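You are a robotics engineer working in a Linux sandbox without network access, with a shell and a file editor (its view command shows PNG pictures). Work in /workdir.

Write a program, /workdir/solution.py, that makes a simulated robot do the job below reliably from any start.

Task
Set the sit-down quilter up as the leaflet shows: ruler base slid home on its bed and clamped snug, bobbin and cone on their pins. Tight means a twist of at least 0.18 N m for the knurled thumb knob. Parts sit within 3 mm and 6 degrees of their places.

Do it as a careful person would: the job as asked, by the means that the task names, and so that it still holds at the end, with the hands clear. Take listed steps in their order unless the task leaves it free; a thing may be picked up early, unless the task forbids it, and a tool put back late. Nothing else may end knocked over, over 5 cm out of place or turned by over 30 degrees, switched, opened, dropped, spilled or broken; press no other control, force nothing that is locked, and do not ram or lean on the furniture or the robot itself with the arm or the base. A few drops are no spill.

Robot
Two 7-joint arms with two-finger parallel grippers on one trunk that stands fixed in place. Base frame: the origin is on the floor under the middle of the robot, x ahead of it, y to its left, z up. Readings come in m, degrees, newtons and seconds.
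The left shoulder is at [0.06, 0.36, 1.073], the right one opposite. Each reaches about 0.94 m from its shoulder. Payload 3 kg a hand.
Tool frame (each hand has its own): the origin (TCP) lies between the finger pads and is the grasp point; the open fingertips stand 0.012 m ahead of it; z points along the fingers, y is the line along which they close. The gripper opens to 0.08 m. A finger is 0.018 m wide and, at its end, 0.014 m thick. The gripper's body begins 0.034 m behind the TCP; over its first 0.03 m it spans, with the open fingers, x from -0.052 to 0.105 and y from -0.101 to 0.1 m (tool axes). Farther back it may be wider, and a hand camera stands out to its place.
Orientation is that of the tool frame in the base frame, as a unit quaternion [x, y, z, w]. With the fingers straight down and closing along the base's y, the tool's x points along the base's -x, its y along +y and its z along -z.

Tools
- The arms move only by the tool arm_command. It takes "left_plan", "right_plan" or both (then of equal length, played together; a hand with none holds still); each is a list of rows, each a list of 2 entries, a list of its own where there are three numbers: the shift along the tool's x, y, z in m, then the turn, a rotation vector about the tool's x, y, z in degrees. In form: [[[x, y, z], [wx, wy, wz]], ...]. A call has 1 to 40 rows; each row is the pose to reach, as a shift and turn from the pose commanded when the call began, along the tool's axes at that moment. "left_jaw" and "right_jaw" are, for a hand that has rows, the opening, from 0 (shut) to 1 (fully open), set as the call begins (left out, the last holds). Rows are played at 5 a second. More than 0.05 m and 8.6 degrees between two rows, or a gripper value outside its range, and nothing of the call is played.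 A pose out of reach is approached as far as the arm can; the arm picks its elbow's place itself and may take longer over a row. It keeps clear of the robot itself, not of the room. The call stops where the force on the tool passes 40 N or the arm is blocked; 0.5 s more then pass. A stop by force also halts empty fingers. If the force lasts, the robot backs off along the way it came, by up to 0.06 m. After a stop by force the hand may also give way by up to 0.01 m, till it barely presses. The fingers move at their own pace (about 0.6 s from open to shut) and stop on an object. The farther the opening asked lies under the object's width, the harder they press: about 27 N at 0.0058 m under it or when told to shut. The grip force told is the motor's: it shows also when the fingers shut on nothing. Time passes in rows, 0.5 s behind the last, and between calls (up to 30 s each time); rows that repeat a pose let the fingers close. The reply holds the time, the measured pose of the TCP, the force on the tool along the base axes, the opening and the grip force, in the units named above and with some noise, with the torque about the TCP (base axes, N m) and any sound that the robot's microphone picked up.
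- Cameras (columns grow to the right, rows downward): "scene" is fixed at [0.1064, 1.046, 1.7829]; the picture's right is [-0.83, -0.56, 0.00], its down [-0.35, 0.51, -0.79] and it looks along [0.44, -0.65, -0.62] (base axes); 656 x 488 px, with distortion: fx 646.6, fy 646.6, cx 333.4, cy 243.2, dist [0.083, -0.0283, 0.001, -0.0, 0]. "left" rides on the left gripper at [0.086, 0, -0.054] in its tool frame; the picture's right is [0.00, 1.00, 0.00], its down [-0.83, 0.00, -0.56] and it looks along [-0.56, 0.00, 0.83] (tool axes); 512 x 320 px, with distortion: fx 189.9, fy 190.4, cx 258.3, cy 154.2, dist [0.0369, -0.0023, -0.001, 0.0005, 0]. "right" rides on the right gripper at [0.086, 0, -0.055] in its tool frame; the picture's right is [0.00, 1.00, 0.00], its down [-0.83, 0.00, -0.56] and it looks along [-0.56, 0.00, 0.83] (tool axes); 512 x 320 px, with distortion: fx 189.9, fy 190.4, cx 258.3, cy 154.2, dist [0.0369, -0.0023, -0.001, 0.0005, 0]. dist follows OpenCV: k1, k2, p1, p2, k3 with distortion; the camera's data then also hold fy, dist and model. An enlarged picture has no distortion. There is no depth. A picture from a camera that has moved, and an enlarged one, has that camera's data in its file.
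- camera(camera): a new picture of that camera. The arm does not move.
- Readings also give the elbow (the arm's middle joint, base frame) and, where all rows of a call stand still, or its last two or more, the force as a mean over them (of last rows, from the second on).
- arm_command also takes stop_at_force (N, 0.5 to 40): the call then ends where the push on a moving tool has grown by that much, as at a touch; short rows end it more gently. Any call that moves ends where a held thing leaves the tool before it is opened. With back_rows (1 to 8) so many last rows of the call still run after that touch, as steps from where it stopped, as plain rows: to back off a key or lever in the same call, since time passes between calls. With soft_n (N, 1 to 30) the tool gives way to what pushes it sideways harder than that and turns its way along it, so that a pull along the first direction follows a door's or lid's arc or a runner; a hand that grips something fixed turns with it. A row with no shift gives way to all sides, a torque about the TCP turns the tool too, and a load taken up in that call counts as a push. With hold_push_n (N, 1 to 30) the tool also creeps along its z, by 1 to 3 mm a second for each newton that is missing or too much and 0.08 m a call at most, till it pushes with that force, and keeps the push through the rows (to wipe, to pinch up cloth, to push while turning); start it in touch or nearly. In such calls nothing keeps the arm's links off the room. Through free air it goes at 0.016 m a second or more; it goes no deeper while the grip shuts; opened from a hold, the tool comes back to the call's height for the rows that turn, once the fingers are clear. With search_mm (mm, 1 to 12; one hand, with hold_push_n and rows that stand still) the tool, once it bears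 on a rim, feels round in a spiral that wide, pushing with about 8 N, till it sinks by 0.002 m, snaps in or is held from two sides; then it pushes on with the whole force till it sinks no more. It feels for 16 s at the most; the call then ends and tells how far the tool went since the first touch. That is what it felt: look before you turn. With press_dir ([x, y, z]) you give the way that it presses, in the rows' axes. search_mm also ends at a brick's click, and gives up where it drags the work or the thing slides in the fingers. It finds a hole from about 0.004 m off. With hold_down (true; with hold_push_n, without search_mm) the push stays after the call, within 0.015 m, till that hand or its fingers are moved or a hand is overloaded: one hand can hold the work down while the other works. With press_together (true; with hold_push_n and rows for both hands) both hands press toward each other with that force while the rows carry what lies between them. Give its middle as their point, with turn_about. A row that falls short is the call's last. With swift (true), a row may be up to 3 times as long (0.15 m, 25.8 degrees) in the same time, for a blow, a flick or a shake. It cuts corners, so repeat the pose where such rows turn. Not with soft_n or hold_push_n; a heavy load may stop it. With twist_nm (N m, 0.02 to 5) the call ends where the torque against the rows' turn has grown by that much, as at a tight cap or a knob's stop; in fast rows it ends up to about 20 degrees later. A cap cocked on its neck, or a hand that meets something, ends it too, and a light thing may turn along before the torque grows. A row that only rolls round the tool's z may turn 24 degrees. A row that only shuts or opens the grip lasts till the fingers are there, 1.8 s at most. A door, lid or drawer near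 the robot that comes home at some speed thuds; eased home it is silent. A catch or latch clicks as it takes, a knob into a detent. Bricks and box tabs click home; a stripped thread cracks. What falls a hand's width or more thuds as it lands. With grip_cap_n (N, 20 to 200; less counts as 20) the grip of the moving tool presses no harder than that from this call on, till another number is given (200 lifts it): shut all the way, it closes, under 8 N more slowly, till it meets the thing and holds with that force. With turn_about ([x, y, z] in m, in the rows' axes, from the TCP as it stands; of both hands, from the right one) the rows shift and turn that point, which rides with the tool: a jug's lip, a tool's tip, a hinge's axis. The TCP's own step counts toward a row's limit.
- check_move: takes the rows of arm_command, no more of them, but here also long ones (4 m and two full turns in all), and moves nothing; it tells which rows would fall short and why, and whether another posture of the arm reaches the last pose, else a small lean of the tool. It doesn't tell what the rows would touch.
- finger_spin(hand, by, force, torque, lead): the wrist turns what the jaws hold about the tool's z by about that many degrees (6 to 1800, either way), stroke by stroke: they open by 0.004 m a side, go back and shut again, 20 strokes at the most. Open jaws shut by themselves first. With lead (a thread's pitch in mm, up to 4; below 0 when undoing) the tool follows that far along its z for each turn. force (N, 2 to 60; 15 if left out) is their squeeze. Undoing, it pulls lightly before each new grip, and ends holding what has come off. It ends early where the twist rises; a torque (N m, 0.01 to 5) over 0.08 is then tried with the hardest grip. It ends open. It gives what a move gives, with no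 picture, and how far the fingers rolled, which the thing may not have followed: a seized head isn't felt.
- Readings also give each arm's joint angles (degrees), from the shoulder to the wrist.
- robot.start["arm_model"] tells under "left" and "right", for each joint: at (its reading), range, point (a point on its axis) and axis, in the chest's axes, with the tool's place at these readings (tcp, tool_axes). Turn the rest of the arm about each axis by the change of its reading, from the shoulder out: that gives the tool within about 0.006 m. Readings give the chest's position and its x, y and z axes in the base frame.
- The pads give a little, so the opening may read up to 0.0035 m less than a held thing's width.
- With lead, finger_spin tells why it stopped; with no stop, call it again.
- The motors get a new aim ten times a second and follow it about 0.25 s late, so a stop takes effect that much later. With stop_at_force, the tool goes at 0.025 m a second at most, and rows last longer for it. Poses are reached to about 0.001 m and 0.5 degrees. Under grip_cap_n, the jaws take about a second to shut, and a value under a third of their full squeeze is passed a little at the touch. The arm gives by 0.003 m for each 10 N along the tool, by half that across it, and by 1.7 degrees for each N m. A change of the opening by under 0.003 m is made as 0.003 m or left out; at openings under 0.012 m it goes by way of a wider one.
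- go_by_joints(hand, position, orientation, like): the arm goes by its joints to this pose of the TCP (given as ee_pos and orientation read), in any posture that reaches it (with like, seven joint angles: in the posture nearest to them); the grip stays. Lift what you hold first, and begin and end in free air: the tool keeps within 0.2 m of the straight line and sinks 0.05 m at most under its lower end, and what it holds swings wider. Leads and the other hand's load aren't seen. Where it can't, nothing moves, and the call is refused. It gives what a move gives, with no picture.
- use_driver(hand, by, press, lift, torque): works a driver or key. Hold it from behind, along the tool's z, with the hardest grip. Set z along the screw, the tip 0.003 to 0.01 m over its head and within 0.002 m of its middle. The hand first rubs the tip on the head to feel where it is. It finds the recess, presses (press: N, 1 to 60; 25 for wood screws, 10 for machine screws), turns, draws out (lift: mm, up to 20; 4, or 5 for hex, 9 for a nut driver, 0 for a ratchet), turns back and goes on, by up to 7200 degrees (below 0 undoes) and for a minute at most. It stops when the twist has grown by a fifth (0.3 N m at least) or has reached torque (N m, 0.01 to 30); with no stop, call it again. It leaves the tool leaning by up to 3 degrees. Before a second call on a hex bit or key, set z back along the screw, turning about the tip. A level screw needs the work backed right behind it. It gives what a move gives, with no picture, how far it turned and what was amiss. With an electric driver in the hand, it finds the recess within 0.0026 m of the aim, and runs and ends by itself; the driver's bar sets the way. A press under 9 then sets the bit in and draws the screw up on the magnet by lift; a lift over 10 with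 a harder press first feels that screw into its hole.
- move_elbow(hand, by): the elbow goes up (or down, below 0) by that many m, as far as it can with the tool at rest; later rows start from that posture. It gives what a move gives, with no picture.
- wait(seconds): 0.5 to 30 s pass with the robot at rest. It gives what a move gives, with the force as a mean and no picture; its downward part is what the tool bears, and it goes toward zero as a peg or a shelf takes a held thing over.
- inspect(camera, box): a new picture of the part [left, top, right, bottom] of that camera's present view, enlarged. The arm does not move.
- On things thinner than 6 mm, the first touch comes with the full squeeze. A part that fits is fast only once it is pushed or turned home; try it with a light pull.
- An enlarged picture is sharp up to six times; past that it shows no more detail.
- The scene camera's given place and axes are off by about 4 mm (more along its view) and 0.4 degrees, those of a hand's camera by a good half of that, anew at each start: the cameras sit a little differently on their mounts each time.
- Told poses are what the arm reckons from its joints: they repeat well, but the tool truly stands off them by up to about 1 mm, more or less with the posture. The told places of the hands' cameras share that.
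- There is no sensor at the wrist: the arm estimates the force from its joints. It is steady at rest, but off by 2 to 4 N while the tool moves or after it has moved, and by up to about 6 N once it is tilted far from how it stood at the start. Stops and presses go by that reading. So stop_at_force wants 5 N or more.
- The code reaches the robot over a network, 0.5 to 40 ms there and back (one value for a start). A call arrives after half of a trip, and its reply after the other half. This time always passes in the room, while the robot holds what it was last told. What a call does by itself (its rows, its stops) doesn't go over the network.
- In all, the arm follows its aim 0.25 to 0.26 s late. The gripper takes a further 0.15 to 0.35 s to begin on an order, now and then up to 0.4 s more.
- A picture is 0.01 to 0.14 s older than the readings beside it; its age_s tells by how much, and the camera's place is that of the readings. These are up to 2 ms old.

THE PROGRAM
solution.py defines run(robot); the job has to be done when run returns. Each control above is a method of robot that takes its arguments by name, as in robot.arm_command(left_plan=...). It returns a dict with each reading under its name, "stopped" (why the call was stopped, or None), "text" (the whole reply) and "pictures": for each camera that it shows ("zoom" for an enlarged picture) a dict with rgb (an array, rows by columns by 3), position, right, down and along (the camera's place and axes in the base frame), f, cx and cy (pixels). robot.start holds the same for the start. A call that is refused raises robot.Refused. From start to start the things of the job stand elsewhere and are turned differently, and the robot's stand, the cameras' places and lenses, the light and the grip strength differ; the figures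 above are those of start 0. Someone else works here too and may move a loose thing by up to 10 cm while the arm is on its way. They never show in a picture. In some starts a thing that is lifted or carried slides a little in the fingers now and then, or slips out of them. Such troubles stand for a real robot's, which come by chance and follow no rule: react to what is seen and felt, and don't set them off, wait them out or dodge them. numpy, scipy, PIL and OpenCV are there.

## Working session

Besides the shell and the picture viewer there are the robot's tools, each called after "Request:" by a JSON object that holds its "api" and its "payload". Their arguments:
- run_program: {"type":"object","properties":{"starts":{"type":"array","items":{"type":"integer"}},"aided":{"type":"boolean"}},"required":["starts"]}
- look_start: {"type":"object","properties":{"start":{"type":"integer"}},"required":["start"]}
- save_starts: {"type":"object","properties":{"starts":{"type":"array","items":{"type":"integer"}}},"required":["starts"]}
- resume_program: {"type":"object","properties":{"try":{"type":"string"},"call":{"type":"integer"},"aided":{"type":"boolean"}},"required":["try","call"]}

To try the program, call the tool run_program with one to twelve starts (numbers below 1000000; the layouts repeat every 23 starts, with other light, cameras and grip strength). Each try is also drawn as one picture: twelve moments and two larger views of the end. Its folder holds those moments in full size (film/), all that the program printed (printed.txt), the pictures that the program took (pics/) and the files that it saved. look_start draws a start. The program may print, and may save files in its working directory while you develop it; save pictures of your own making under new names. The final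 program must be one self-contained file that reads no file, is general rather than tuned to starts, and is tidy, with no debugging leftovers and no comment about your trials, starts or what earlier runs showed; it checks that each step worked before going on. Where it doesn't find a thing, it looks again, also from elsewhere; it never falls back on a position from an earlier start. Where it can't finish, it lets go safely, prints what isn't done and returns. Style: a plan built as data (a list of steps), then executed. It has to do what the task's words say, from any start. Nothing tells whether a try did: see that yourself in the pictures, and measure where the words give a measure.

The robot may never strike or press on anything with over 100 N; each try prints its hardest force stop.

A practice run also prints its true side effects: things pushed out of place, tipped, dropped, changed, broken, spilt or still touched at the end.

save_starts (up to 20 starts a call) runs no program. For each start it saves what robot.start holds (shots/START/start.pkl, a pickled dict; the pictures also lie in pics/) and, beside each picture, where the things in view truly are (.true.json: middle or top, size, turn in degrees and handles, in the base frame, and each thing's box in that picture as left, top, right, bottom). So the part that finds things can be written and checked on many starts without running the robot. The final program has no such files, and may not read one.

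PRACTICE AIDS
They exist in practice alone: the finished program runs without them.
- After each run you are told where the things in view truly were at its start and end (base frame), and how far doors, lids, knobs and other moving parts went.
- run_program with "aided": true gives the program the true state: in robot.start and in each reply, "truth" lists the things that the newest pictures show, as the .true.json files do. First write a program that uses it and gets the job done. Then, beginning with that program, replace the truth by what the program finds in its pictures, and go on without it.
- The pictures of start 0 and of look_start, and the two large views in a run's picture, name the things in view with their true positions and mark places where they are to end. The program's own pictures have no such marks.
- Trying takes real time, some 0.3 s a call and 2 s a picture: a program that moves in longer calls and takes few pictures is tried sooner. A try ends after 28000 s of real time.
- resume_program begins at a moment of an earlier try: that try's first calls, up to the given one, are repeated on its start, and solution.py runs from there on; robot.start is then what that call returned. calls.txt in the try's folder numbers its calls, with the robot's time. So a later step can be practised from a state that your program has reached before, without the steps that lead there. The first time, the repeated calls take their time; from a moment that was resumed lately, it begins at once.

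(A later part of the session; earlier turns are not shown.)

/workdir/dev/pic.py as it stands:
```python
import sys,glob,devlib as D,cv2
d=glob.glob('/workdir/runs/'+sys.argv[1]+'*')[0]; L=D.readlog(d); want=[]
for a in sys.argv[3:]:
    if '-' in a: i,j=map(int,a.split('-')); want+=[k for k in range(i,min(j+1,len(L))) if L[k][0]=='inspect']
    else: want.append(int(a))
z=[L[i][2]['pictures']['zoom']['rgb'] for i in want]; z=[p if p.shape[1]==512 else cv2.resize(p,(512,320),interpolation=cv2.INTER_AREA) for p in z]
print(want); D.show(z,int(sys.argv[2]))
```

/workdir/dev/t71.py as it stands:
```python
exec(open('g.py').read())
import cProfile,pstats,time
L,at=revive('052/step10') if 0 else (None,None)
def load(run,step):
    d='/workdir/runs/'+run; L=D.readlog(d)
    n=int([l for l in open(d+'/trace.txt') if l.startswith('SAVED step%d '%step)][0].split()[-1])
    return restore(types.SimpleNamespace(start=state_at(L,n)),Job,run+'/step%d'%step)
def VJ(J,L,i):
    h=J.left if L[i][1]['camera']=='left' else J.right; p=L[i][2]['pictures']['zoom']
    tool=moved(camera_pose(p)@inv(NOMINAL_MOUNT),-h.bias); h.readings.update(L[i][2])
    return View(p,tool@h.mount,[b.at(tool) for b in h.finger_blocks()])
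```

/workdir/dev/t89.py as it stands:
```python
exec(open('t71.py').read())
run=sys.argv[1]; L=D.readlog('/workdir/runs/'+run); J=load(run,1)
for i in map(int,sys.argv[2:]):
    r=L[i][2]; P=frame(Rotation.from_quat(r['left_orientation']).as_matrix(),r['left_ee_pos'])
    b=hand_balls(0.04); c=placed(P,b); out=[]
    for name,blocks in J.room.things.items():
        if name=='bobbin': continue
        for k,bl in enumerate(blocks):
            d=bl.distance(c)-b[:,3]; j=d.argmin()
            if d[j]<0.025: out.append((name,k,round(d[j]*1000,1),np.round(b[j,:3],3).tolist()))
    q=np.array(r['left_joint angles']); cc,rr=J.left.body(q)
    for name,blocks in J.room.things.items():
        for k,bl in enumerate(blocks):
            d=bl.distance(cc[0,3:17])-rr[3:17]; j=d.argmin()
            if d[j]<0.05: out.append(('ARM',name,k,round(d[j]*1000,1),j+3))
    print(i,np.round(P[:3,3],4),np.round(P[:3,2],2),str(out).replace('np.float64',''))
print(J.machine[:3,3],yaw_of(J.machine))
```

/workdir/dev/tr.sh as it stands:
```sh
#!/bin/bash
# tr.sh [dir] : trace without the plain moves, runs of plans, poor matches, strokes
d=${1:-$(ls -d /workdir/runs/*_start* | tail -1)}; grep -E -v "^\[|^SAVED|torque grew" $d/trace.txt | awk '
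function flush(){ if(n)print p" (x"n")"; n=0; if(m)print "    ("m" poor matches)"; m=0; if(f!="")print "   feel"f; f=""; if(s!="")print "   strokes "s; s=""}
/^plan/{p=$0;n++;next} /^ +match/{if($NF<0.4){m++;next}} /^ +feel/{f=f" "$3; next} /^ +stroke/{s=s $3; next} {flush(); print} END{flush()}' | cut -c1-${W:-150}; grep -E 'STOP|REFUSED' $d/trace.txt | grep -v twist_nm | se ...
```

```bash
cd /workdir/dev; for s in 26 49 72 95; do echo "== $s"; W=170 ./tr.sh ../runs/060_start$s | grep -E "bobbin|TROUBLE|STOP|stop" | tail -22;  grep -E "^\[|^drag" ../runs/060_start$s/trace.txt | awk '/^drag/{f=1} f' | grep -E "force|drag" | head -8 | cut -c1-190; done
```

```text
== 26
    match bobbin [0.852 0.056 0.751] 0.74 1.0
drag bobbin left 0.08 0.18 [-0.03  0.12  0.  ] [[-0.89, -0.34, -0.31], [0.45, -0.79, -0.42]]
  close bobbin 0.98 1.0 [0.0007 0.0006 0.0005]
  close bobbin 0.95 1.0 [-0.      0.0001  0.0003]
    match bobbin [0.823 0.169 0.746] 0.74 0.96
plan bobbin left 1.88 6 [[0.35, -0.61, -0.71], [0.68, -0.19, -0.71]] (x4)
park bobbin [-0.22 -0.08  0.  ] 1.88
plan bobbin left 1.88 6 [[0.35, -0.61, -0.71], [0.68, -0.19, -0.71]] (x1)
  close bobbin 0.84 1.0 [-0.0004  0.0002  0.0013]
  close bobbin 0.74 0.99 [ 0.0001 -0.      0.0002]
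  hold bobbin 0.25 [0.2 0.1 0.3] [-0.   0.1  0. ] 0.92 [ 1.7 -0.2 -0.1] [ 0.  -0.7 -0. ]
  hold bobbin 0.91 [-0.  -0.1 -0. ] [ 0. -0.  0.] 0.95 [-0.1 -0.1 -0.1] [ 0.  -0.5  0. ]
       ["stopped in row 9 (left hand): the force on the tool changed by as much as was asked; the commanded pose now lies on the row's line, as far along as the tool got"
  confirm bobbin 0.97 1.0 [-0.7  0.4  2.2] [-0.5 -1.3 -0. ]
drag bobbin left 0.08 0.18 [-0.03  0.12  0.  ] [[-0.89, -0.34, -0.31], [0.45, -0.79, -0.42]]
[120] arm l7 t155 [0.8925,0.0772,0.7859] F[-0.2,-0.34,3.92] M[0.43,0.24,0.05] g0.0799/0.0 q[12,84,5,37,82,40,51] {'stop_at_force': 16} 
[121] arm l7 t157 [0.8926,0.0769,0.7806] F[0.35,0.97,8.22] M[0.2,0.51,-0.2] g0.0797/0.1 q[13,86,5,34,81,40,52] {'stop_at_force': 26} 
[122] arm l26 t163 [0.8615,0.1932,0.7775] F[0.42,0.3,3.71] M[0.38,0.16,0.03] g0.0799/0.0 q[2,68,6,65,89,46,33] {'stop_at_force': 15} 
[135] arm l6 t208 [0.8263,0.1635,0.7578] F[0.36,-0.12,2.14] M[0.33,0.2,0.03] g0.0365/0.0 q[40,75,-47,74,112,58,72] {'stop_at_force': 12} 
[156] arm l4 t229 [0.555,0.0311,0.7629] F[-1.22,1.1,0.22] M[0.04,-0.03,0.06] g0.0228/26.5 q[100,70,-54,115,150,16,99] {'stop_at_force': 18} 
[157] arm l9 t231 [0.5549,0.0306,0.7573] F[-1.67,1.36,8.66] M[0.12,-0.05,0.1] g0.0228/27.2 q[100,71,-54,114,151,16,99] {'stop_at_force': 8} STOP stopped in row 9 (left hand): the force on th
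== 49
    match bobbin [0.851 0.055 0.751] 0.74 0.98
drag bobbin left 0.08 0.22 [-0.03  0.12  0.  ] [[-0.89, -0.34, -0.31], [0.45, -0.79, -0.42]]
  close bobbin 0.99 1.0 [ 0.001  -0.0002  0.0003]
  close bobbin 1.0 1.0 [-0.      0.0003  0.0005]
    match bobbin [0.831 0.143 0.751] 0.74 0.96
plan bobbin left 2.48 6 [[0.12, -0.45, -0.88], [0.41, -0.24, -0.88]] (x4)
park bobbin [-0.22 -0.08  0.  ] 2.48
plan bobbin left 2.96 6 [[0.12, -0.45, -0.88], [0.23, -0.41, -0.88]] (x4)
park bobbin [-0.16 -0.2   0.  ] 2.96
plan bobbin left 2.48 6 [[0.12, -0.45, -0.88], [0.41, -0.24, -0.88]] (x4)
  close bobbin 0.96 1.0 [0.     0.0006 0.0005]
  close bobbin 0.98 0.98 [ 0.0001 -0.0002 -0.0002]
  hold bobbin 0.74 [-0.3  0.1 -0.3] [-0.  0.  0.] 0.94 [ 0.3  0.5 -0.8] [-0.1  0.3  0.1]
  hold bobbin 0.86 [ 0.2 -0.   0.3] [-0.   0.1  0. ] 0.90 [ 0.  -0.   0.4] [ 0.   0.2 -0. ]
  confirm bobbin 0.99 0.99 [ 0.8 -0.5  0.4] [-0.1  0.3  0.1]
drag bobbin left 0.08 0.22 [-0.03  0.12  0.  ] [[-0.89, -0.34, -0.31], [0.45, -0.79, -0.42]]
[121] arm l7 t152 [0.8924,0.076,0.7856] F[-0.56,1.12,-1.81] M[-0.42,-0.21,0.25] g0.0796/0.0 q[21,85,-19,37,105,47,52] {'stop_at_force': 16} 
[122] arm l7 t154 [0.8927,0.0755,0.7795] F[1.06,-1.1,1.79] M[-0.4,-0.12,0.25] g0.0796/0.0 q[20,87,-20,34,105,47,53] {'stop_at_force': 26} 
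[123] arm l26 t160 [0.8616,0.1917,0.7772] F[0.79,-1.52,-3.28] M[-0.45,-0.06,0.09] g0.0796/0.2 q[16,70,-18,65,108,57,35] {'stop_at_force': 15} 
[137] arm l6 t208 [0.8293,0.1465,0.756] F[-0.88,-0.14,-0.35] M[-0.2,0.11,-0.15] g0.0364/0.1 q[-18,82,52,62,-36,43,-58] {'stop_at_force': 12} 
[161] arm l4 t235 [0.5583,0.0282,0.7636] F[-0.15,1.8,-0.88] M[-0.55,-0.09,0.09] g0.0234/36.4 q[-33,72,62,120,-119,43,72] {'stop_at_force': 18} 
[162] arm l9 t237 [0.5588,0.0283,0.757] F[-0.48,1.82,2.44] M[-0.51,-0.12,0.07] g0.0234/36.4 q[-33,72,62,119,-120,43,73] {'stop_at_force': 8} 
== 72
    match bobbin [0.852 0.055 0.752] 0.74 1.0
       ["stopped in row 5 (right hand): the force on the tool changed by as much as was asked; the commanded pose now lies on the row's line, as far along as the tool got
drag bobbin left 0.08 0.21 [-0.03  0.12  0.  ] [[-0.89, -0.34, -0.31], [0.45, -0.79, -0.42]]
  close bobbin 0.98 1.0 [ 0.0007  0.0009 -0.0001]
  close bobbin 0.97 0.99 [-0.      0.0002  0.0004]
    match bobbin [0.823 0.168 0.746] 0.74 0.95
plan bobbin left 1.48 6 [[0.07, -0.25, -0.97], [0.18, -0.18, -0.97]] (x4)
park bobbin [-0.22 -0.08  0.  ] 1.48
plan bobbin left 1.48 6 [[0.07, -0.25, -0.97], [0.18, -0.18, -0.97]] (x1)
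  close bobbin 0.89 1.0 [ 0.     -0.0012 -0.0004]
  close bobbin 0.88 1.0 [-0.0002  0.0009  0.0006]
  hold bobbin 0.43 [0. 0. 0.] [-0. -0.  0.] 0.97 [ 1.3  0.2 -0.1] [-0.1  0.2  0. ]
  hold bobbin 0.27 [0.  0.  0.1] [-0.  0.  0.] 0.95 [-0.   0.2  1.7] [0.  0.1 0. ]
  confirm bobbin 0.93 1.0 [ 0.4 -0.2  0.4] [-0.1 -0.  -0.2]
drag bobbin left 0.08 0.21 [-0.03  0.12  0.  ] [[-0.89, -0.34, -0.31], [0.45, -0.79, -0.42]]
[120] arm l7 t150 [0.893,0.0763,0.785] F[-0.03,-3.05,3.42] M[0.51,0.34,0.05] g0.0801/0.2 q[23,86,-26,37,112,48,52] {'stop_at_force': 16} 
[121] arm l7 t152 [0.8934,0.076,0.7794] F[-0.87,-2.98,7.85] M[0.35,0.49,0.29] g0.0797/0.1 q[23,88,-26,34,111,48,54] {'stop_at_force': 26} 
[122] arm l26 t158 [0.8622,0.1902,0.7798] F[-0.3,-6.27,7.57] M[0.23,0.22,0.31] g0.0797/0.0 q[20,71,-25,66,114,60,36] {'stop_at_force': 15} 
[136] arm l6 t204 [0.8208,0.1681,0.7555] F[-0.8,-2.33,1.08] M[0.27,0.08,0.14] g0.0359/0.1 q[-2,69,22,63,-10,45,-63] {'stop_at_force': 12} 
[157] arm l4 t226 [0.5609,0.0268,0.7641] F[-0.65,-2.94,0.9] M[0.27,-0.01,0.27] g0.0228/31.4 q[32,37,3,123,14,6,-25] {'stop_at_force': 18} 
[158] arm l9 t228 [0.5609,0.0268,0.7575] F[-2.33,-2.68,4.15] M[0.3,-0.14,0.26] g0.0228/31.1 q[32,38,3,122,14,5,-25] {'stop_at_force': 8} 
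== 95
    match bobbin [0.855 0.054 0.752] 0.74 1.0
drag bobbin left 0.08 0.44 [0.   0.08 0.  ] [[-0.89, -0.34, -0.31], [0.45, -0.79, -0.42]]
  close bobbin 0.91 1.0 [ 0.0014 -0.0013  0.0005]
  close bobbin 0.88 1.0 [0.     0.0001 0.0002]
    match bobbin [0.855 0.132 0.746] 0.74 0.89
plan bobbin left 1.96 6 [[0.18, -0.68, -0.71], [0.68, -0.18, -0.71]] (x4)
park bobbin [-0.22 -0.08  0.  ] 1.96
plan bobbin left 1.96 6 [[0.18, -0.68, -0.71], [0.68, -0.18, -0.71]] (x1)
  close bobbin 0.6 0.28 [0.0003 0.0001 0.0003]
  close bobbin 0.45 0.0 [-0.0001  0.0001  0.0007]
    match bobbin [0.854 0.131 0.746] 0.74 0.98
plan bobbin left 1.96 6 [[0.18, -0.68, -0.71], [0.68, -0.18, -0.71]] (x1)
  close bobbin 0.61 0.24 [-0.0008  0.0011  0.0004]
  close bobbin 0.54 0.0 [-0.0002 -0.      0.0005]
  hold bobbin 0.42 [-0.  -0.2 -0.1] [ 0. -0.  0.] 0.68 [ 1.1 -0.  -1. ] [ 0.  -0.1 -0. ]
  hold bobbin 0.58 [ 0.  -0.1  0.1] [0. 0. 0.] 0.57 [ 0.4 -0.1 -0.2] [ 0.1 -0.6  0. ]
  confirm bobbin 0.41 0.0 [-0.1  0.8  0. ] [ 0.4 -1.3 -0.1]
  confirm bobbin 0.93 1.0 [-0.3  0.8  0.3] [0.2 0.1 0. ]
drag bobbin left 0.08 0.44 [0.   0.08 0.  ] [[-0.89, -0.34, -0.31], [0.45, -0.79, -0.42]]
[117] arm l7 t149 [0.8926,0.0763,0.7849] F[-1.78,-0.05,0.61] M[0.07,-0.22,0.05] g0.0801/0.1 q[21,85,-19,37,106,46,51] {'stop_at_force': 16} 
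[118] arm l7 t151 [0.8933,0.0759,0.7798] F[-1.19,-1.33,4.99] M[0.05,-0.04,0.18] g0.0798/0.1 q[20,88,-19,34,105,46,53] {'stop_at_force': 26} 
[119] arm l18 t155 [0.8934,0.1549,0.78] F[-2.55,-4.23,6.88] M[-0.03,0.02,0.45] g0.0798/0.0 q[16,79,-17,48,105,53,45] {'stop_at_force': 15} 
[147] arm l6 t211 [0.8524,0.1356,0.7564] F[-1.27,1.17,1.72] M[0.1,-0.21,0.37] g0.0357/0.0 q[29,82,-42,50,100,65,74] {'stop_at_force': 12} 
[172] arm l4 t236 [0.5538,0.0279,0.7616] F[-0.48,-0.9,0.22] M[-0.01,-0.06,0.16] g0.0241/41.8 q[99,69,-54,114,149,15,99] {'stop_at_force': 18} 
[173] arm l9 t239 [0.554,0.0282,0.7559] F[-0.31,-0.88,6.69] M[-0.11,0.05,0.17] g0.0238/42.6 q[99,70,-53,113,150,15,99] {'stop_at_force': 8} 
```

```bash
cd /workdir/dev; sed -i 's/hand_balls(0.04)/hand_balls(0.08)/; s/d\[j\]<0.025/d[j]<0.012/; s/d\[j\]<0.05:/d[j]<0.025:/' t89.py; python3 t89.py 060_start26 116 118 120 121 122 123;  python3 t89.py 060_start95 113 115 117 118 119 120; grep -E "^\[1[3-5]|close|hold" ../runs/060_start95/trace.txt | cut -c1-60 | sed -n 8,50p
```

```text
116 [0.8652 0.124  0.8101] [ 0.45 -0.79 -0.41] [('machine', 0, (9.6), [0.0, 0.082, -0.053])]
118 [0.8806 0.0982 0.7924] [ 0.45 -0.79 -0.41] [('machine', 0, (1.3), [0.082, 0.011, -0.072])]
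120 [0.8925 0.0772 0.7859] [ 0.45 -0.79 -0.42] [('machine', 0, (2.9), [0.0, 0.049, -0.085])]
121 [0.8926 0.0769 0.7806] [ 0.45 -0.79 -0.41] [('machine', 0, (7.1), [0.0, 0.049, -0.085]), ('leaflet', 0, (10.1), [-0.003, -0.047, 0.005])]
122 [0.8615 0.1932 0.7775] [ 0.45 -0.79 -0.42] [('table', 0, (9.5), [-0.04, 0.006, -0.052]), ('ARM', 'ruler base', 2, (10.0), np.int64(16)), ('ARM', 'ruler base', 3, (6.4), np.int64(15)), ('ARM', 'ruler base', 5, (13.0), np.int64(14))]
123 [0.8436 0.2252 0.7995] [ 0.45 -0.79 -0.41] [('ARM', 'ruler base', 2, (21.5), np.int64(16)), ('ARM', 'ruler base', 3, (13.0), np.int64(16)), ('ARM', 'ruler base', 5, (18.5), np.int64(15))]
[0.7803 0.1086 0.74  ] -0.19601893587056707
113 [0.8922 0.1338 0.8008] [ 0.45 -0.79 -0.42] []
115 [0.8928 0.1012 0.7877] [ 0.45 -0.79 -0.42] [('leaflet', 0, (11.9), [-0.003, -0.047, 0.005])]
117 [0.8926 0.0763 0.7849] [ 0.45 -0.79 -0.42] [('machine', 0, (4.1), [0.0, 0.049, -0.085]), ('leaflet', 0, (9.3), [-0.003, -0.047, 0.005])]
118 [0.8933 0.0759 0.7798] [ 0.45 -0.79 -0.42] [('table', 0, (11.8), [-0.04, 0.006, -0.052]), ('machine', 0, (8.2), [0.0, 0.049, -0.085]), ('leaflet', 0, (6.4), [-0.003, -0.047, 0.005])]
119 [0.8934 0.1549 0.78  ] [ 0.45 -0.79 -0.41] [('table', 0, (11.9), [-0.04, 0.006, -0.052]), ('ARM', 'ruler base', 3, (19.6), np.int64(14))]
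120 [0.8749 0.1874 0.7983] [ 0.45 -0.79 -0.42] [('ARM', 'ruler base', 3, (21.0), np.int64(15))]
[0.7787 0.1058 0.74  ] -0.09900118328986919
  close knob 0.8 0.88 [0.0005 0.0025 0.0007]
  close knob 0.74 0.89 [-0.0002 -0.0001  0.0005]
  hold knob 0.68 [ 0.1 -0.   0.1] [0. 0. 0.] 0.78 [ 1.6 -0. 
  hold knob 0.74 [0.1 0.1 0.1] [0. 0. 0.] 0.71 [ 0.6  0.1 -0
  close bobbin 0.91 1.0 [ 0.0014 -0.0013  0.0005]
  close bobbin 0.88 1.0 [0.     0.0001 0.0002]
  close bobbin 0.6 0.28 [0.0003 0.0001 0.0003]
  close bobbin 0.45 0.0 [-0.0001  0.0001  0.0007]
[137] arm l9 t200 [0.8298,0.2537,0.9797] F[-1.16,-0.26,0.26]
[141] arm l6 t204 [0.8299,0.2537,0.9796] F[-0.54,-0.05,0.06]
[142] go_ l0 t206 [0.8408,0.1819,0.8052] F[-0.6,0.5,1.7] M[-
[143] arm l3 t207 [0.8408,0.182,0.8052] F[-0.57,0.37,1.72] M
  close bobbin 0.61 0.24 [-0.0008  0.0011  0.0004]
[145] arm l4 t208 [0.847,0.1565,0.7786] F[-0.48,-0.4,0.14] M
  close bobbin 0.54 0.0 [-0.0002 -0.      0.0005]
[147] arm l6 t211 [0.8524,0.1356,0.7564] F[-1.27,1.17,1.72] 
[148] arm l3 t212 [0.8527,0.1342,0.7575] F[-0.94,1.4,-0.26] 
[149] arm l3 t213 [0.8527,0.1342,0.7575] F[-0.95,1.41,-0.3] 
[150] arm l3 t214 [0.8526,0.1354,0.7568] F[-0.32,0.76,-0.07]
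[151] arm l6 t216 [0.8526,0.1354,0.7568] F[-0.3,0.75,-0.08] 
[152] arm l5 t218 [0.8523,0.1355,0.7723] F[-1.36,-0.73,-0.82
  hold bobbin 0.42 [-0.  -0.2 -0.1] [ 0. -0.  0.] 0.68 [ 1.1
[154] go_ l0 t219 [0.8523,0.1348,0.825] F[-1.0,0.7,-1.0] M[-
[155] go_ l0 t220 [0.8478,0.1581,0.8252] F[-0.3,-1.6,-0.4] M
[156] go_ l0 t221 [0.843,0.1831,0.8261] F[-0.4,-1.2,0.1] M[0
[157] go_ l0 t222 [0.8329,0.2308,0.8252] F[-0.4,-1.5,-0.2] M
[158] go_ l0 t223 [0.8227,0.2794,0.8256] F[-0.4,-2.2,-0.7] M
[159] go_ l0 t224 [0.7878,0.2932,0.8253] F[-0.2,-1.3,0.3] M[
  hold bobbin 0.58 [ 0.  -0.1  0.1] [0. 0. 0.] 0.57 [ 0.4 -0
```

```bash
cd /workdir/dev; python3 pic.py 060_start95 3 133 135 144 146 153 162 176 >/dev/null; sed -n 110,341p c_vis.py
```

```text
            smooth = cv2.GaussianBlur(self.rgb, (0, 0), key[1])
            self.cache[key] = smooth if tint is None else tint(*np.moveaxis(smooth + 6, -1, 0))
        return self.cache[key]

    def sample(self, tint, blur, pixels):
        pixels = np.asarray(pixels, np.float32)
        return cv2.remap(self.layer(tint, blur), pixels[..., 0], pixels[..., 1], cv2.INTER_LINEAR,
                         borderMode=cv2.BORDER_REPLICATE)


def dark(r, g, b):
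    return -0.3 * np.log(r + g + b)


def bright(r, g, b):
    return -dark(r, g, b)


def busy(r, g, b):
    return 4 * np.hypot(*np.gradient(dark(r, g, b)))


def cream(r, g, b):
    return 4 * (1.6 * g - 0.6 * r - b) / (r + g + b) + 0.5 * bright(r, g, b)


def blue(r, g, b):
    return (b - r) / (r + g + b)


def unblue(r, g, b):
    return dark(r, g, b) - blue(r, g, b)


def yellow(r, g, b):
    return (3 * g - r - 2 * b) / (r + g + b) / 2


def brassy(r, g, b):
    return (r - b) / (r + g + b)


def brass(r, g, b):
    return brassy(r, g, b) + np.clip((g - 240) / 100, 0, 0.2)


def purple(r, g, b):
    return (r + b - 2 * g) / (r + g + b)


class Outline:
    """The silhouette of some solids. The tint is stronger within it; None is any contrast."""

    def __init__(self, solids, tint, hiders=(), keep=None):
        self.solids, self.tint, self.hiders, self.keep = solids, tint, hiders, keep

    def edges(self, pose, view, spacing):
        """Points of the outline (the thing's frame) and its outward normals in the picture."""
        eye = apply(inv(pose), view.eye)
        mask = np.zeros(view.rgb.shape[:2], np.uint8)
        starts, ends = [], []
        for low, high in self.solids:
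            low_next, high_next = np.roll(low, -1, 0), np.roll(high, -1, 0)
            up = np.cross(low, low_next).sum(0)
            side = np.sum(np.cross(low_next - low, high - low) * (eye - low), 1) > 0
            for a, b, contour in ((low, low_next, side != (up @ (eye - low[0]) < 0)),
                                  (high, high_next, side != (up @ (eye - high[0]) > 0)),
                                  (low, high, side != np.roll(side, 1))):
                starts.append(a[contour])
                ends.append(b[contour])
            for face in [low, high, *np.stack([low, low_next, high_next, high], 1)]:
                corners = np.clip(view.project(apply(pose, face)), -4000, 4000)
                cv2.fillPoly(mask, [np.round(corners * 8).astype(np.int32)], 1, shift=3)
        points, normals = sample_lines(np.vstack(starts), np.vstack(ends), pose, view, spacing)
        pixels = view.project(apply(pose, points))
        ahead, behind = (ndimage.map_coordinates(mask, (pixels + way * normals).T[::-1], order=0).astype(int)
                         for way in (2, -2))
        keep = (ahead != behind) & (self.keep(points) if self.keep else True)
        return points[keep], (normals * (behind - ahead)[:, None])[keep]


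class Faces:
    """A plate's two faces; the outline is that of the one that is turned to the camera."""

    def __init__(self, lower, upper):
        self.lower, self.upper, self.tint, self.hiders = lower, upper, lower.tint, lower.hiders

    def edges(self, pose, view, spacing):
        return (self.upper if apply(inv(pose), view.eye)[2] > 0 else self.lower).edges(pose, view, spacing)


class Lines:
    """Straight edges, each as its two ends and a direction that leads away from the tint."""

    def __init__(self, lines, tint, hiders=()):
        self.lines, self.tint, self.hiders = np.array(lines, float), tint, hiders

    def edges(self, pose, view, spacing):
        found = []
        for start, end, outward in self.lines:
            points, normals = sample_lines(start[None], end[None], pose, view, spacing)
            away = view.project(apply(pose, points + 1e-4 * outward)) - view.project(apply(pose, points))
            found.append((points, normals * np.sign(np.sum(away * normals, 1))[:, None]))
        return tuple(np.vstack(part) for part in zip(*found))


def sample_lines(starts, ends, pose, view, spacing):
    way = view.project(apply(pose, ends)) - view.project(apply(pose, starts)) + 1e-9
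    total = np.r_[0, np.cumsum(np.minimum(norm(way, axis=1), 1500))]
    along = np.interp(np.arange(spacing / 2, total[-1], spacing), total, np.arange(len(total)))
    line = along.astype(int)
    points = starts[line] + (ends - starts)[line] * (along - line)[:, None]
    return points, unit(way[line])[:, ::-1] * (1, -1)


def visible_edges(feature, pose, view, spacing, hiders):
    points, normals = feature.edges(pose, view, spacing)
    seen = view.shows(apply(pose, points), [block.at(pose) for block in feature.hiders] + list(hiders))
    return points[seen], normals[seen]


def find_edges(view, tint, pixels, normals, reach):
    """For each point, how far along its normal an edge lies (pixels), and how clear it is (0 to 1)."""
    step = max(reach / 8, 0.5)
    offsets = np.arange(-round(reach / step) - 2, round(reach / step) + 3) * step
    across = normals[:, None, ::-1] * (1, -1) * max(1.5, step)
    line = pixels[:, None] + offsets[:, None] * normals[:, None]
    colour = sum(view.sample(None, step, line + k * across) for k in (-1, 0, 1)) / 3
    contrast = norm(colour[:, 2:] - colour[:, :-2], axis=-1) / (colour[:, 1:-1].mean(-1) + 40) / 4
    slope = contrast
    if tint is not None:
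        strength = sum(view.sample(tint, step, line + k * across) for k in (-1, 0, 1)) / 3
        slope = np.maximum(strength[:, :-2] - strength[:, 2:], 0)
    peak = (slope[:, 1:-1] >= slope[:, :-2]) & (slope[:, 1:-1] >= slope[:, 2:])
    best = np.argmax(peak * slope[:, 1:-1] * np.exp(-0.7 * (offsets[2:-2] / reach) ** 2), 1) + 1
    rows = np.arange(len(pixels))
    clear = np.clip(peak[rows, best - 1] * slope[rows, best] / (0.02 * min(step, 1)), 0, 1)
    if step <= 0.5:
        near = np.clip(best[:, None] + np.arange(-2, 3), 1, slope.shape[1] - 2)
        best, slope = near[rows, np.argmax(contrast[rows[:, None], near], 1)], contrast
    before, at, after = (slope[rows, best + k] for k in (-1, 0, 1))
    fraction = np.clip(0.5 * (after - before) / np.maximum(2 * at - before - after, 1e-9), -0.5, 0.5)
    return offsets[best + 1] + fraction * step, clear


def fit(features, pose, views, freedom, reach=0.004, hiders=(), about=None):
    """Refines a pose on the edges in the views.

    freedom is how far it may be off: three lengths and three angles, along and about the axes of a frame
    (upright at the pose if none is given). Returns the pose and the share of its outline that is borne out.
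    """
    prior = 1 / np.maximum(np.r_[freedom[:3], np.radians(freedom[3:])], 1e-7) ** 2
    first = carrier = shift(*pose[:3, 3]) if about is None else about
    seat, share = inv(first) @ pose, 0.0
    for scale in (1, 1, 0.6, 0.35, 0.2, 0, 0):
        slopes, errors, weights, widths = [], [], [], []
        for view, feature in itertools.product(views, features):
            points, normals = visible_edges(feature, pose, view, 4, hiders)
            if not len(points):
                continue
            world = apply(pose, points)
            width = max(2.5, scale * reach * view.f / np.median(view.depth(world)))
            pixels = view.project(world)
            error, clear = find_edges(view, feature.tint, pixels, normals, width)
            local = np.c_[normals, -np.sum(normals * (pixels - view.centre), 1) / view.f]
            pull = (local * view.f / view.depth(world)[:, None]) @ view.pose[:3, :3].T @ carrier[:3, :3]
            slopes.append(np.c_[pull, np.cross(apply(seat, points), pull)])
            errors.append(error)
            weights.append(clear)
            widths.append(np.full(len(error), width))
        if sum(map(len, errors)) < 12:
            return first @ seat, 0.0
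        slopes, errors, weights, widths = map(np.concatenate, (slopes, errors, weights, widths))
        off = np.r_[apply(inv(first), carrier[:3, 3]), np.radians(rotation_to(first, carrier))]
        change = np.zeros(6)
        for tolerance in (1.0, 0.5, 0.3, 0.25):
            weight = weights / (1 + ((errors - slopes @ change) / (tolerance * widths)) ** 2) ** 2 / widths ** 2
            change = np.linalg.solve(slopes.T * weight @ slopes + np.diag(prior),
                                     slopes.T @ (weight * errors) - prior * off)
        carrier = carrier @ shift(*change[:3]) @ turn(change[3:], np.degrees(1))
        pose = carrier @ seat
        share = np.mean(weights * (np.abs(errors - slopes @ change) < 1.3))
    return pose, share


def level(length, height=0.0, yaw=0.0, lean=0.0):
    """The freedom of a thing that stands on something."""
    return vec(length, length, height, lean, lean, yaw)


def scan(features, views, rests, offsets, width, hiders=()):
    """The best of the rest poses shifted by any of the offsets, as (score, pose)."""
    best = 0.0, rests[0]
    for rest in rests:
        total, count = np.zeros(len(offsets)), 0
        for view, feature in itertools.product(views, features):
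            span = width * view.f / norm(rests[0][:3, 3] - view.eye)
            points, normals = feature.edges(rest, view, 1.5 * span)
            world = apply(rest, points)
            seen = np.ones(len(points), bool)
            for block in [block.at(rest) for block in feature.hiders] + list(hiders):
                seen &= ~block.hides(view.eye, world)
            if not seen.any():
                continue
            pixels = view.project(world[seen] + offsets[:, None])
            inner, outer = (view.sample(feature.tint, span / 2, pixels + way * normals[seen])
                            for way in (-span, span))
            step = norm(inner - outer, axis=-1) / 600 if feature.tint is None else inner - outer
            inside = np.all((pixels > 0) & (pixels < view.size), -1)
            total, count = total + (np.tanh(step / 0.06) * inside).sum(1), count + seen.sum()
        if count and total.max() / count > best[0]:
            best = total.max() / count, moved(rest, offsets[total.argmax()])
    return best


def pinpoint(features, pose, views, hiders):
    """Like fit, for a small and shiny thing that may be some millimetres off in any direction."""
    starts = [scan(features, views, [pose], grid((-0.007, 0.007, 0.0006), (-0.008, 0.008, 0.0006), (z, z + 0.001, 0.0005)),
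                   0.0005, hiders)[1] for z in np.arange(-0.0058, 0.005, 0.0015)]
    fits = [fit(features, start, views, level(0.001, 0.001, 0.2), 0.001, [block.at(start @ inv(pose)) for block in hiders])
            for start in starts]
    return max(fits, key=lambda found: found[1])


def grid(*ranges):
    """All combinations of (first, last, step) along x, y and z."""
    return np.array(list(itertools.product(*(np.arange(a, b + 1e-9, step) for a, b, step in ranges))))


def camera_pose(picture):
    return frame(Rotation.from_matrix(np.c_[picture["right"], picture["down"], picture["along"]]).as_matrix(),
                 picture["position"])Traceback (most recent call last):
  File "/workdir/dev/pic.py", line 6, in <module>
    z=[L[i][2]['pictures']['zoom']['rgb'] for i in want]; z=[p if p.shape[1]==512 else cv2.resize(p,(512,320),interpolation=cv2.INTER_AREA) for p in z]
       ~~~~~~~~~~~~~~~~~~~^^^^^^^^
KeyError: 'zoom'
```

View /workdir/pics/a.png

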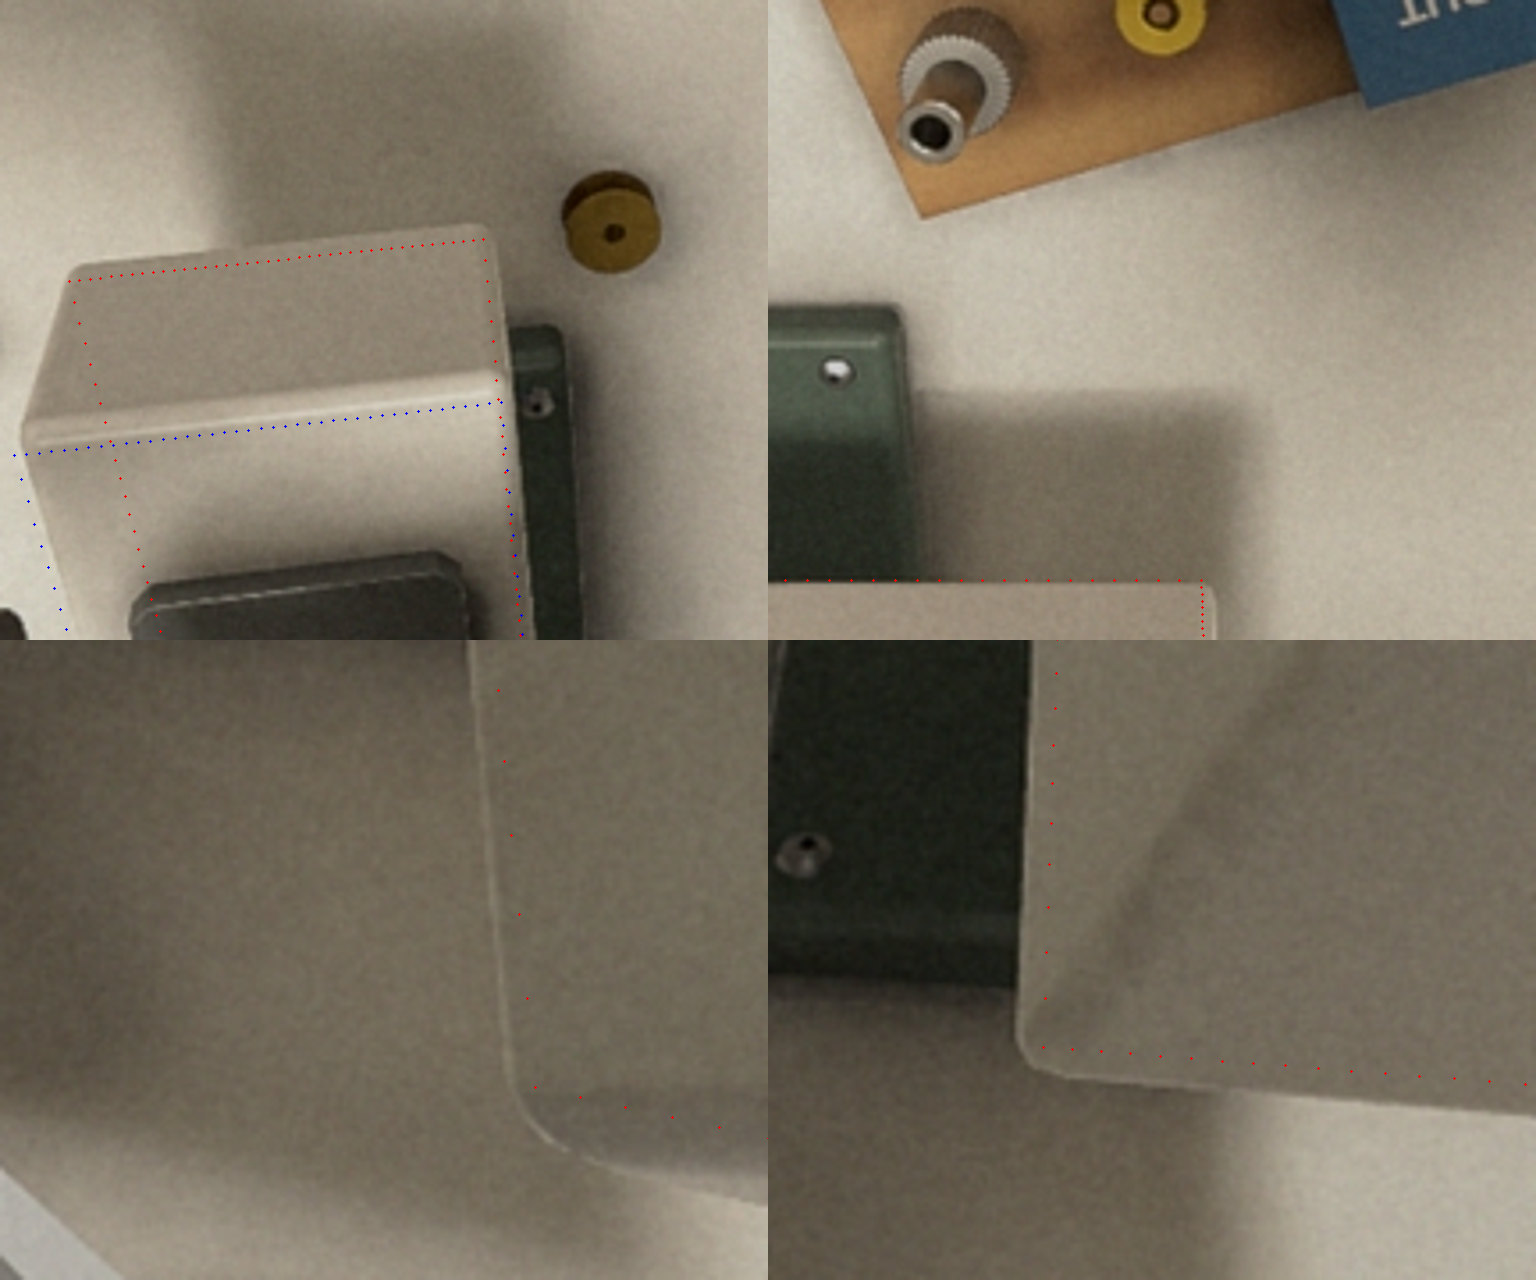

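```bash
cd /workdir/dev; python3 pic.py 060_start95 4 133-147 153 160-181 ; cat f_find.py
```

```text
[133, 134, 135, 136, 138, 139, 140, 144, 146, 153, 171, 176, 181]


# ---------------------------------------------------------------- finding things

def likely_spots(part, views, spots, hiders, count):
    """Where, on a grid (rows, columns, 3) of spots, the pictures show a patch of the part's tint and size."""
    tint, cell = part.features[0].tint, norm(spots[0, 0] - spots[0, 1])
    best = np.zeros(spots.shape[:2])
    for view in views:
        seen = view.shows(spots, hiders)
        if seen.any():
            strength = view.sample(tint or busy, 0.7, view.project(spots))
            patch, around = (ndimage.gaussian_filter(strength * seen, k * part.radius / cell)
                             / (ndimage.gaussian_filter(1.0 * seen, k * part.radius / cell) + 1e-6) for k in (0.4, 1.2))
            best = np.maximum(best, seen * (patch - np.maximum(around, np.median(strength[seen]))))
    peaks = np.argwhere((best == ndimage.maximum_filter(best, int(1.5 * part.radius / cell))) & (best > 0.004))
    return [spots[tuple(peak)] for peak in sorted(peaks, key=lambda peak: -best[tuple(peak)])[:count]]


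def sharpest(views, point, hiders):
    """The views that show a point best, one for each place of a camera."""
    chosen = []
    for view in sorted(views, key=lambda view: norm(view.eye - point) / view.f):
        if view.shows(point, hiders, 12) and all(norm(view.eye - other.eye) > 0.01 for other in chosen):
            chosen.append(view)
    return chosen


def evidence(features, pose, views, width, hiders=()):
    """How well (up to 1) the tints inside and outside of the outlines agree with the pose."""
    return scan(features, views, [pose], np.zeros((1, 3)), width, hiders)[0]


def match(part, stance, view, spot, height, hiders):
    """The part's best pose of a stance, at a height and near the spot, as (certainty, pose)."""
    spread, step = 0.5 * part.radius + 0.006, 0.0015 + 0.045 * part.radius
    offsets = grid((-spread, spread, step), (-spread, spread, step), (0, 0, 1))
    features = part.features if stance is UPRIGHT else part.features[:1]
    z = height + part.centre(stance[0])[2]
    x, y, _ = view.eye + (spot - view.eye) * (z - view.eye[2]) / (spot[2] - view.eye[2])
    score, pose = scan(features, [view], [shift(x, y, height) @ rest for rest in stance], offsets, 0.75 * step, hiders)
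    if score < 0.2:
        return 0.0, None
    pose, share = fit(features, pose, [view], level(0.01, 0.0002, 6 if len(stance) > 1 else 0), 1.2 * step, hiders)
    pose = right_way_up(part, pose, [view], hiders)
    tints = min(evidence([feature], pose, [view], 0.6 * step, hiders) for feature in features)
    in_sight = len(visible_edges(features[0], pose, view, 2, hiders)[0]) / max(len(features[0].edges(pose, view, 2)[0]), 1)
    return share * tints * min(in_sight / 0.6, 1), pose


def lean_of(part, pose):
    """The turn (a rotation vector in degrees) that would lay a part level on its nearest side."""
    up = pose[2, :3]
    side = up * (np.abs(up) == np.abs(up).max())
    if part.turned and abs(up[2]) < 0.7:
        side = up * (1, 1, 0)
    axis = np.cross(pose[:3, :3] @ unit(side), Z)
    return np.degrees(np.arcsin(norm(axis))) * axis / max(norm(axis), 1e-9)


def levelled(part, pose):
    centre = shift(*part.centre(pose))
    return centre @ turn(lean_of(part, pose), 1) @ inv(centre) @ pose


def match_freely(part, views, spot, hiders):
    """The part's best pose near the spot, however it may lean, as (certainty, pose). It takes views from two sides."""
    def refined(pose, freedom):
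        for reach in (0.25 * part.radius, 0.002):
            pose, share = fit(part.features, pose, views, freedom, reach, hiders, shift(*part.centre(pose)))
        return share * min(evidence(part.features[:1], pose, [view], 0.0015, hiders) for view in views), pose

    tint, step = part.features[0].tint, 0.15 * part.radius
    cube = vec(*spot[:2], TABLE) + grid((-0.03, 0.03, 0.002), (-0.03, 0.03, 0.002), (0.002, 0.05, 0.002)).reshape(31, -1, 3)
    strength = 0
    for view in views:
        layer = cv2.GaussianBlur(view.layer(tint or busy, 1.5), (0, 0), 0.4 * part.radius * view.f / view.depth(spot))
        strength += ndimage.map_coordinates(layer, view.project(cube).T[::-1], order=1, mode="nearest").T
    middle = shift(*cube.reshape(-1, 3)[np.argmax(strength)])
    rests = [middle @ turn(Z, yaw) @ turn(Y, tilt) @ turn(Z, roll) @ shift(*-part.middle)
             for tilt in range(0, 91 if part.twins else 181, 18)
             for yaw in np.linspace(0, 360, int(20 * np.sin(np.radians(tilt))) + 1, endpoint=False)
             for roll in ([0] if part.turned else range(0, 180, 18))]
    offsets = grid(*[(-3 * step, 3 * step, step)] * 3)
    starts = sorted((scan(part.features[:1], views, [rest], offsets, step, hiders) for rest in rests), key=by_score, reverse=True)
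    certainty, pose = max((refined(start, level(0.006, 0.006, 10, 15)) for _, start in starts[:8]), key=by_score)
    flat = refined(levelled(part, pose), level(0.003, 0.003, 4))
    certainty, pose = flat if flat[0] > certainty - 0.05 else (certainty, pose)
    return certainty, right_way_up(part, pose, views, hiders)


def right_way_up(part, pose, views, hiders):
    """Of a pose and its twins, the one that the part's marks bear out."""
    if part.turned and part.twins and pose[2, 2] < 0:
        return pose @ part.twins[0]
    return max([pose] + [pose @ twin for twin in part.twins], key=lambda pose: evidence(part.marks, pose, views, 0.002, hiders))
```

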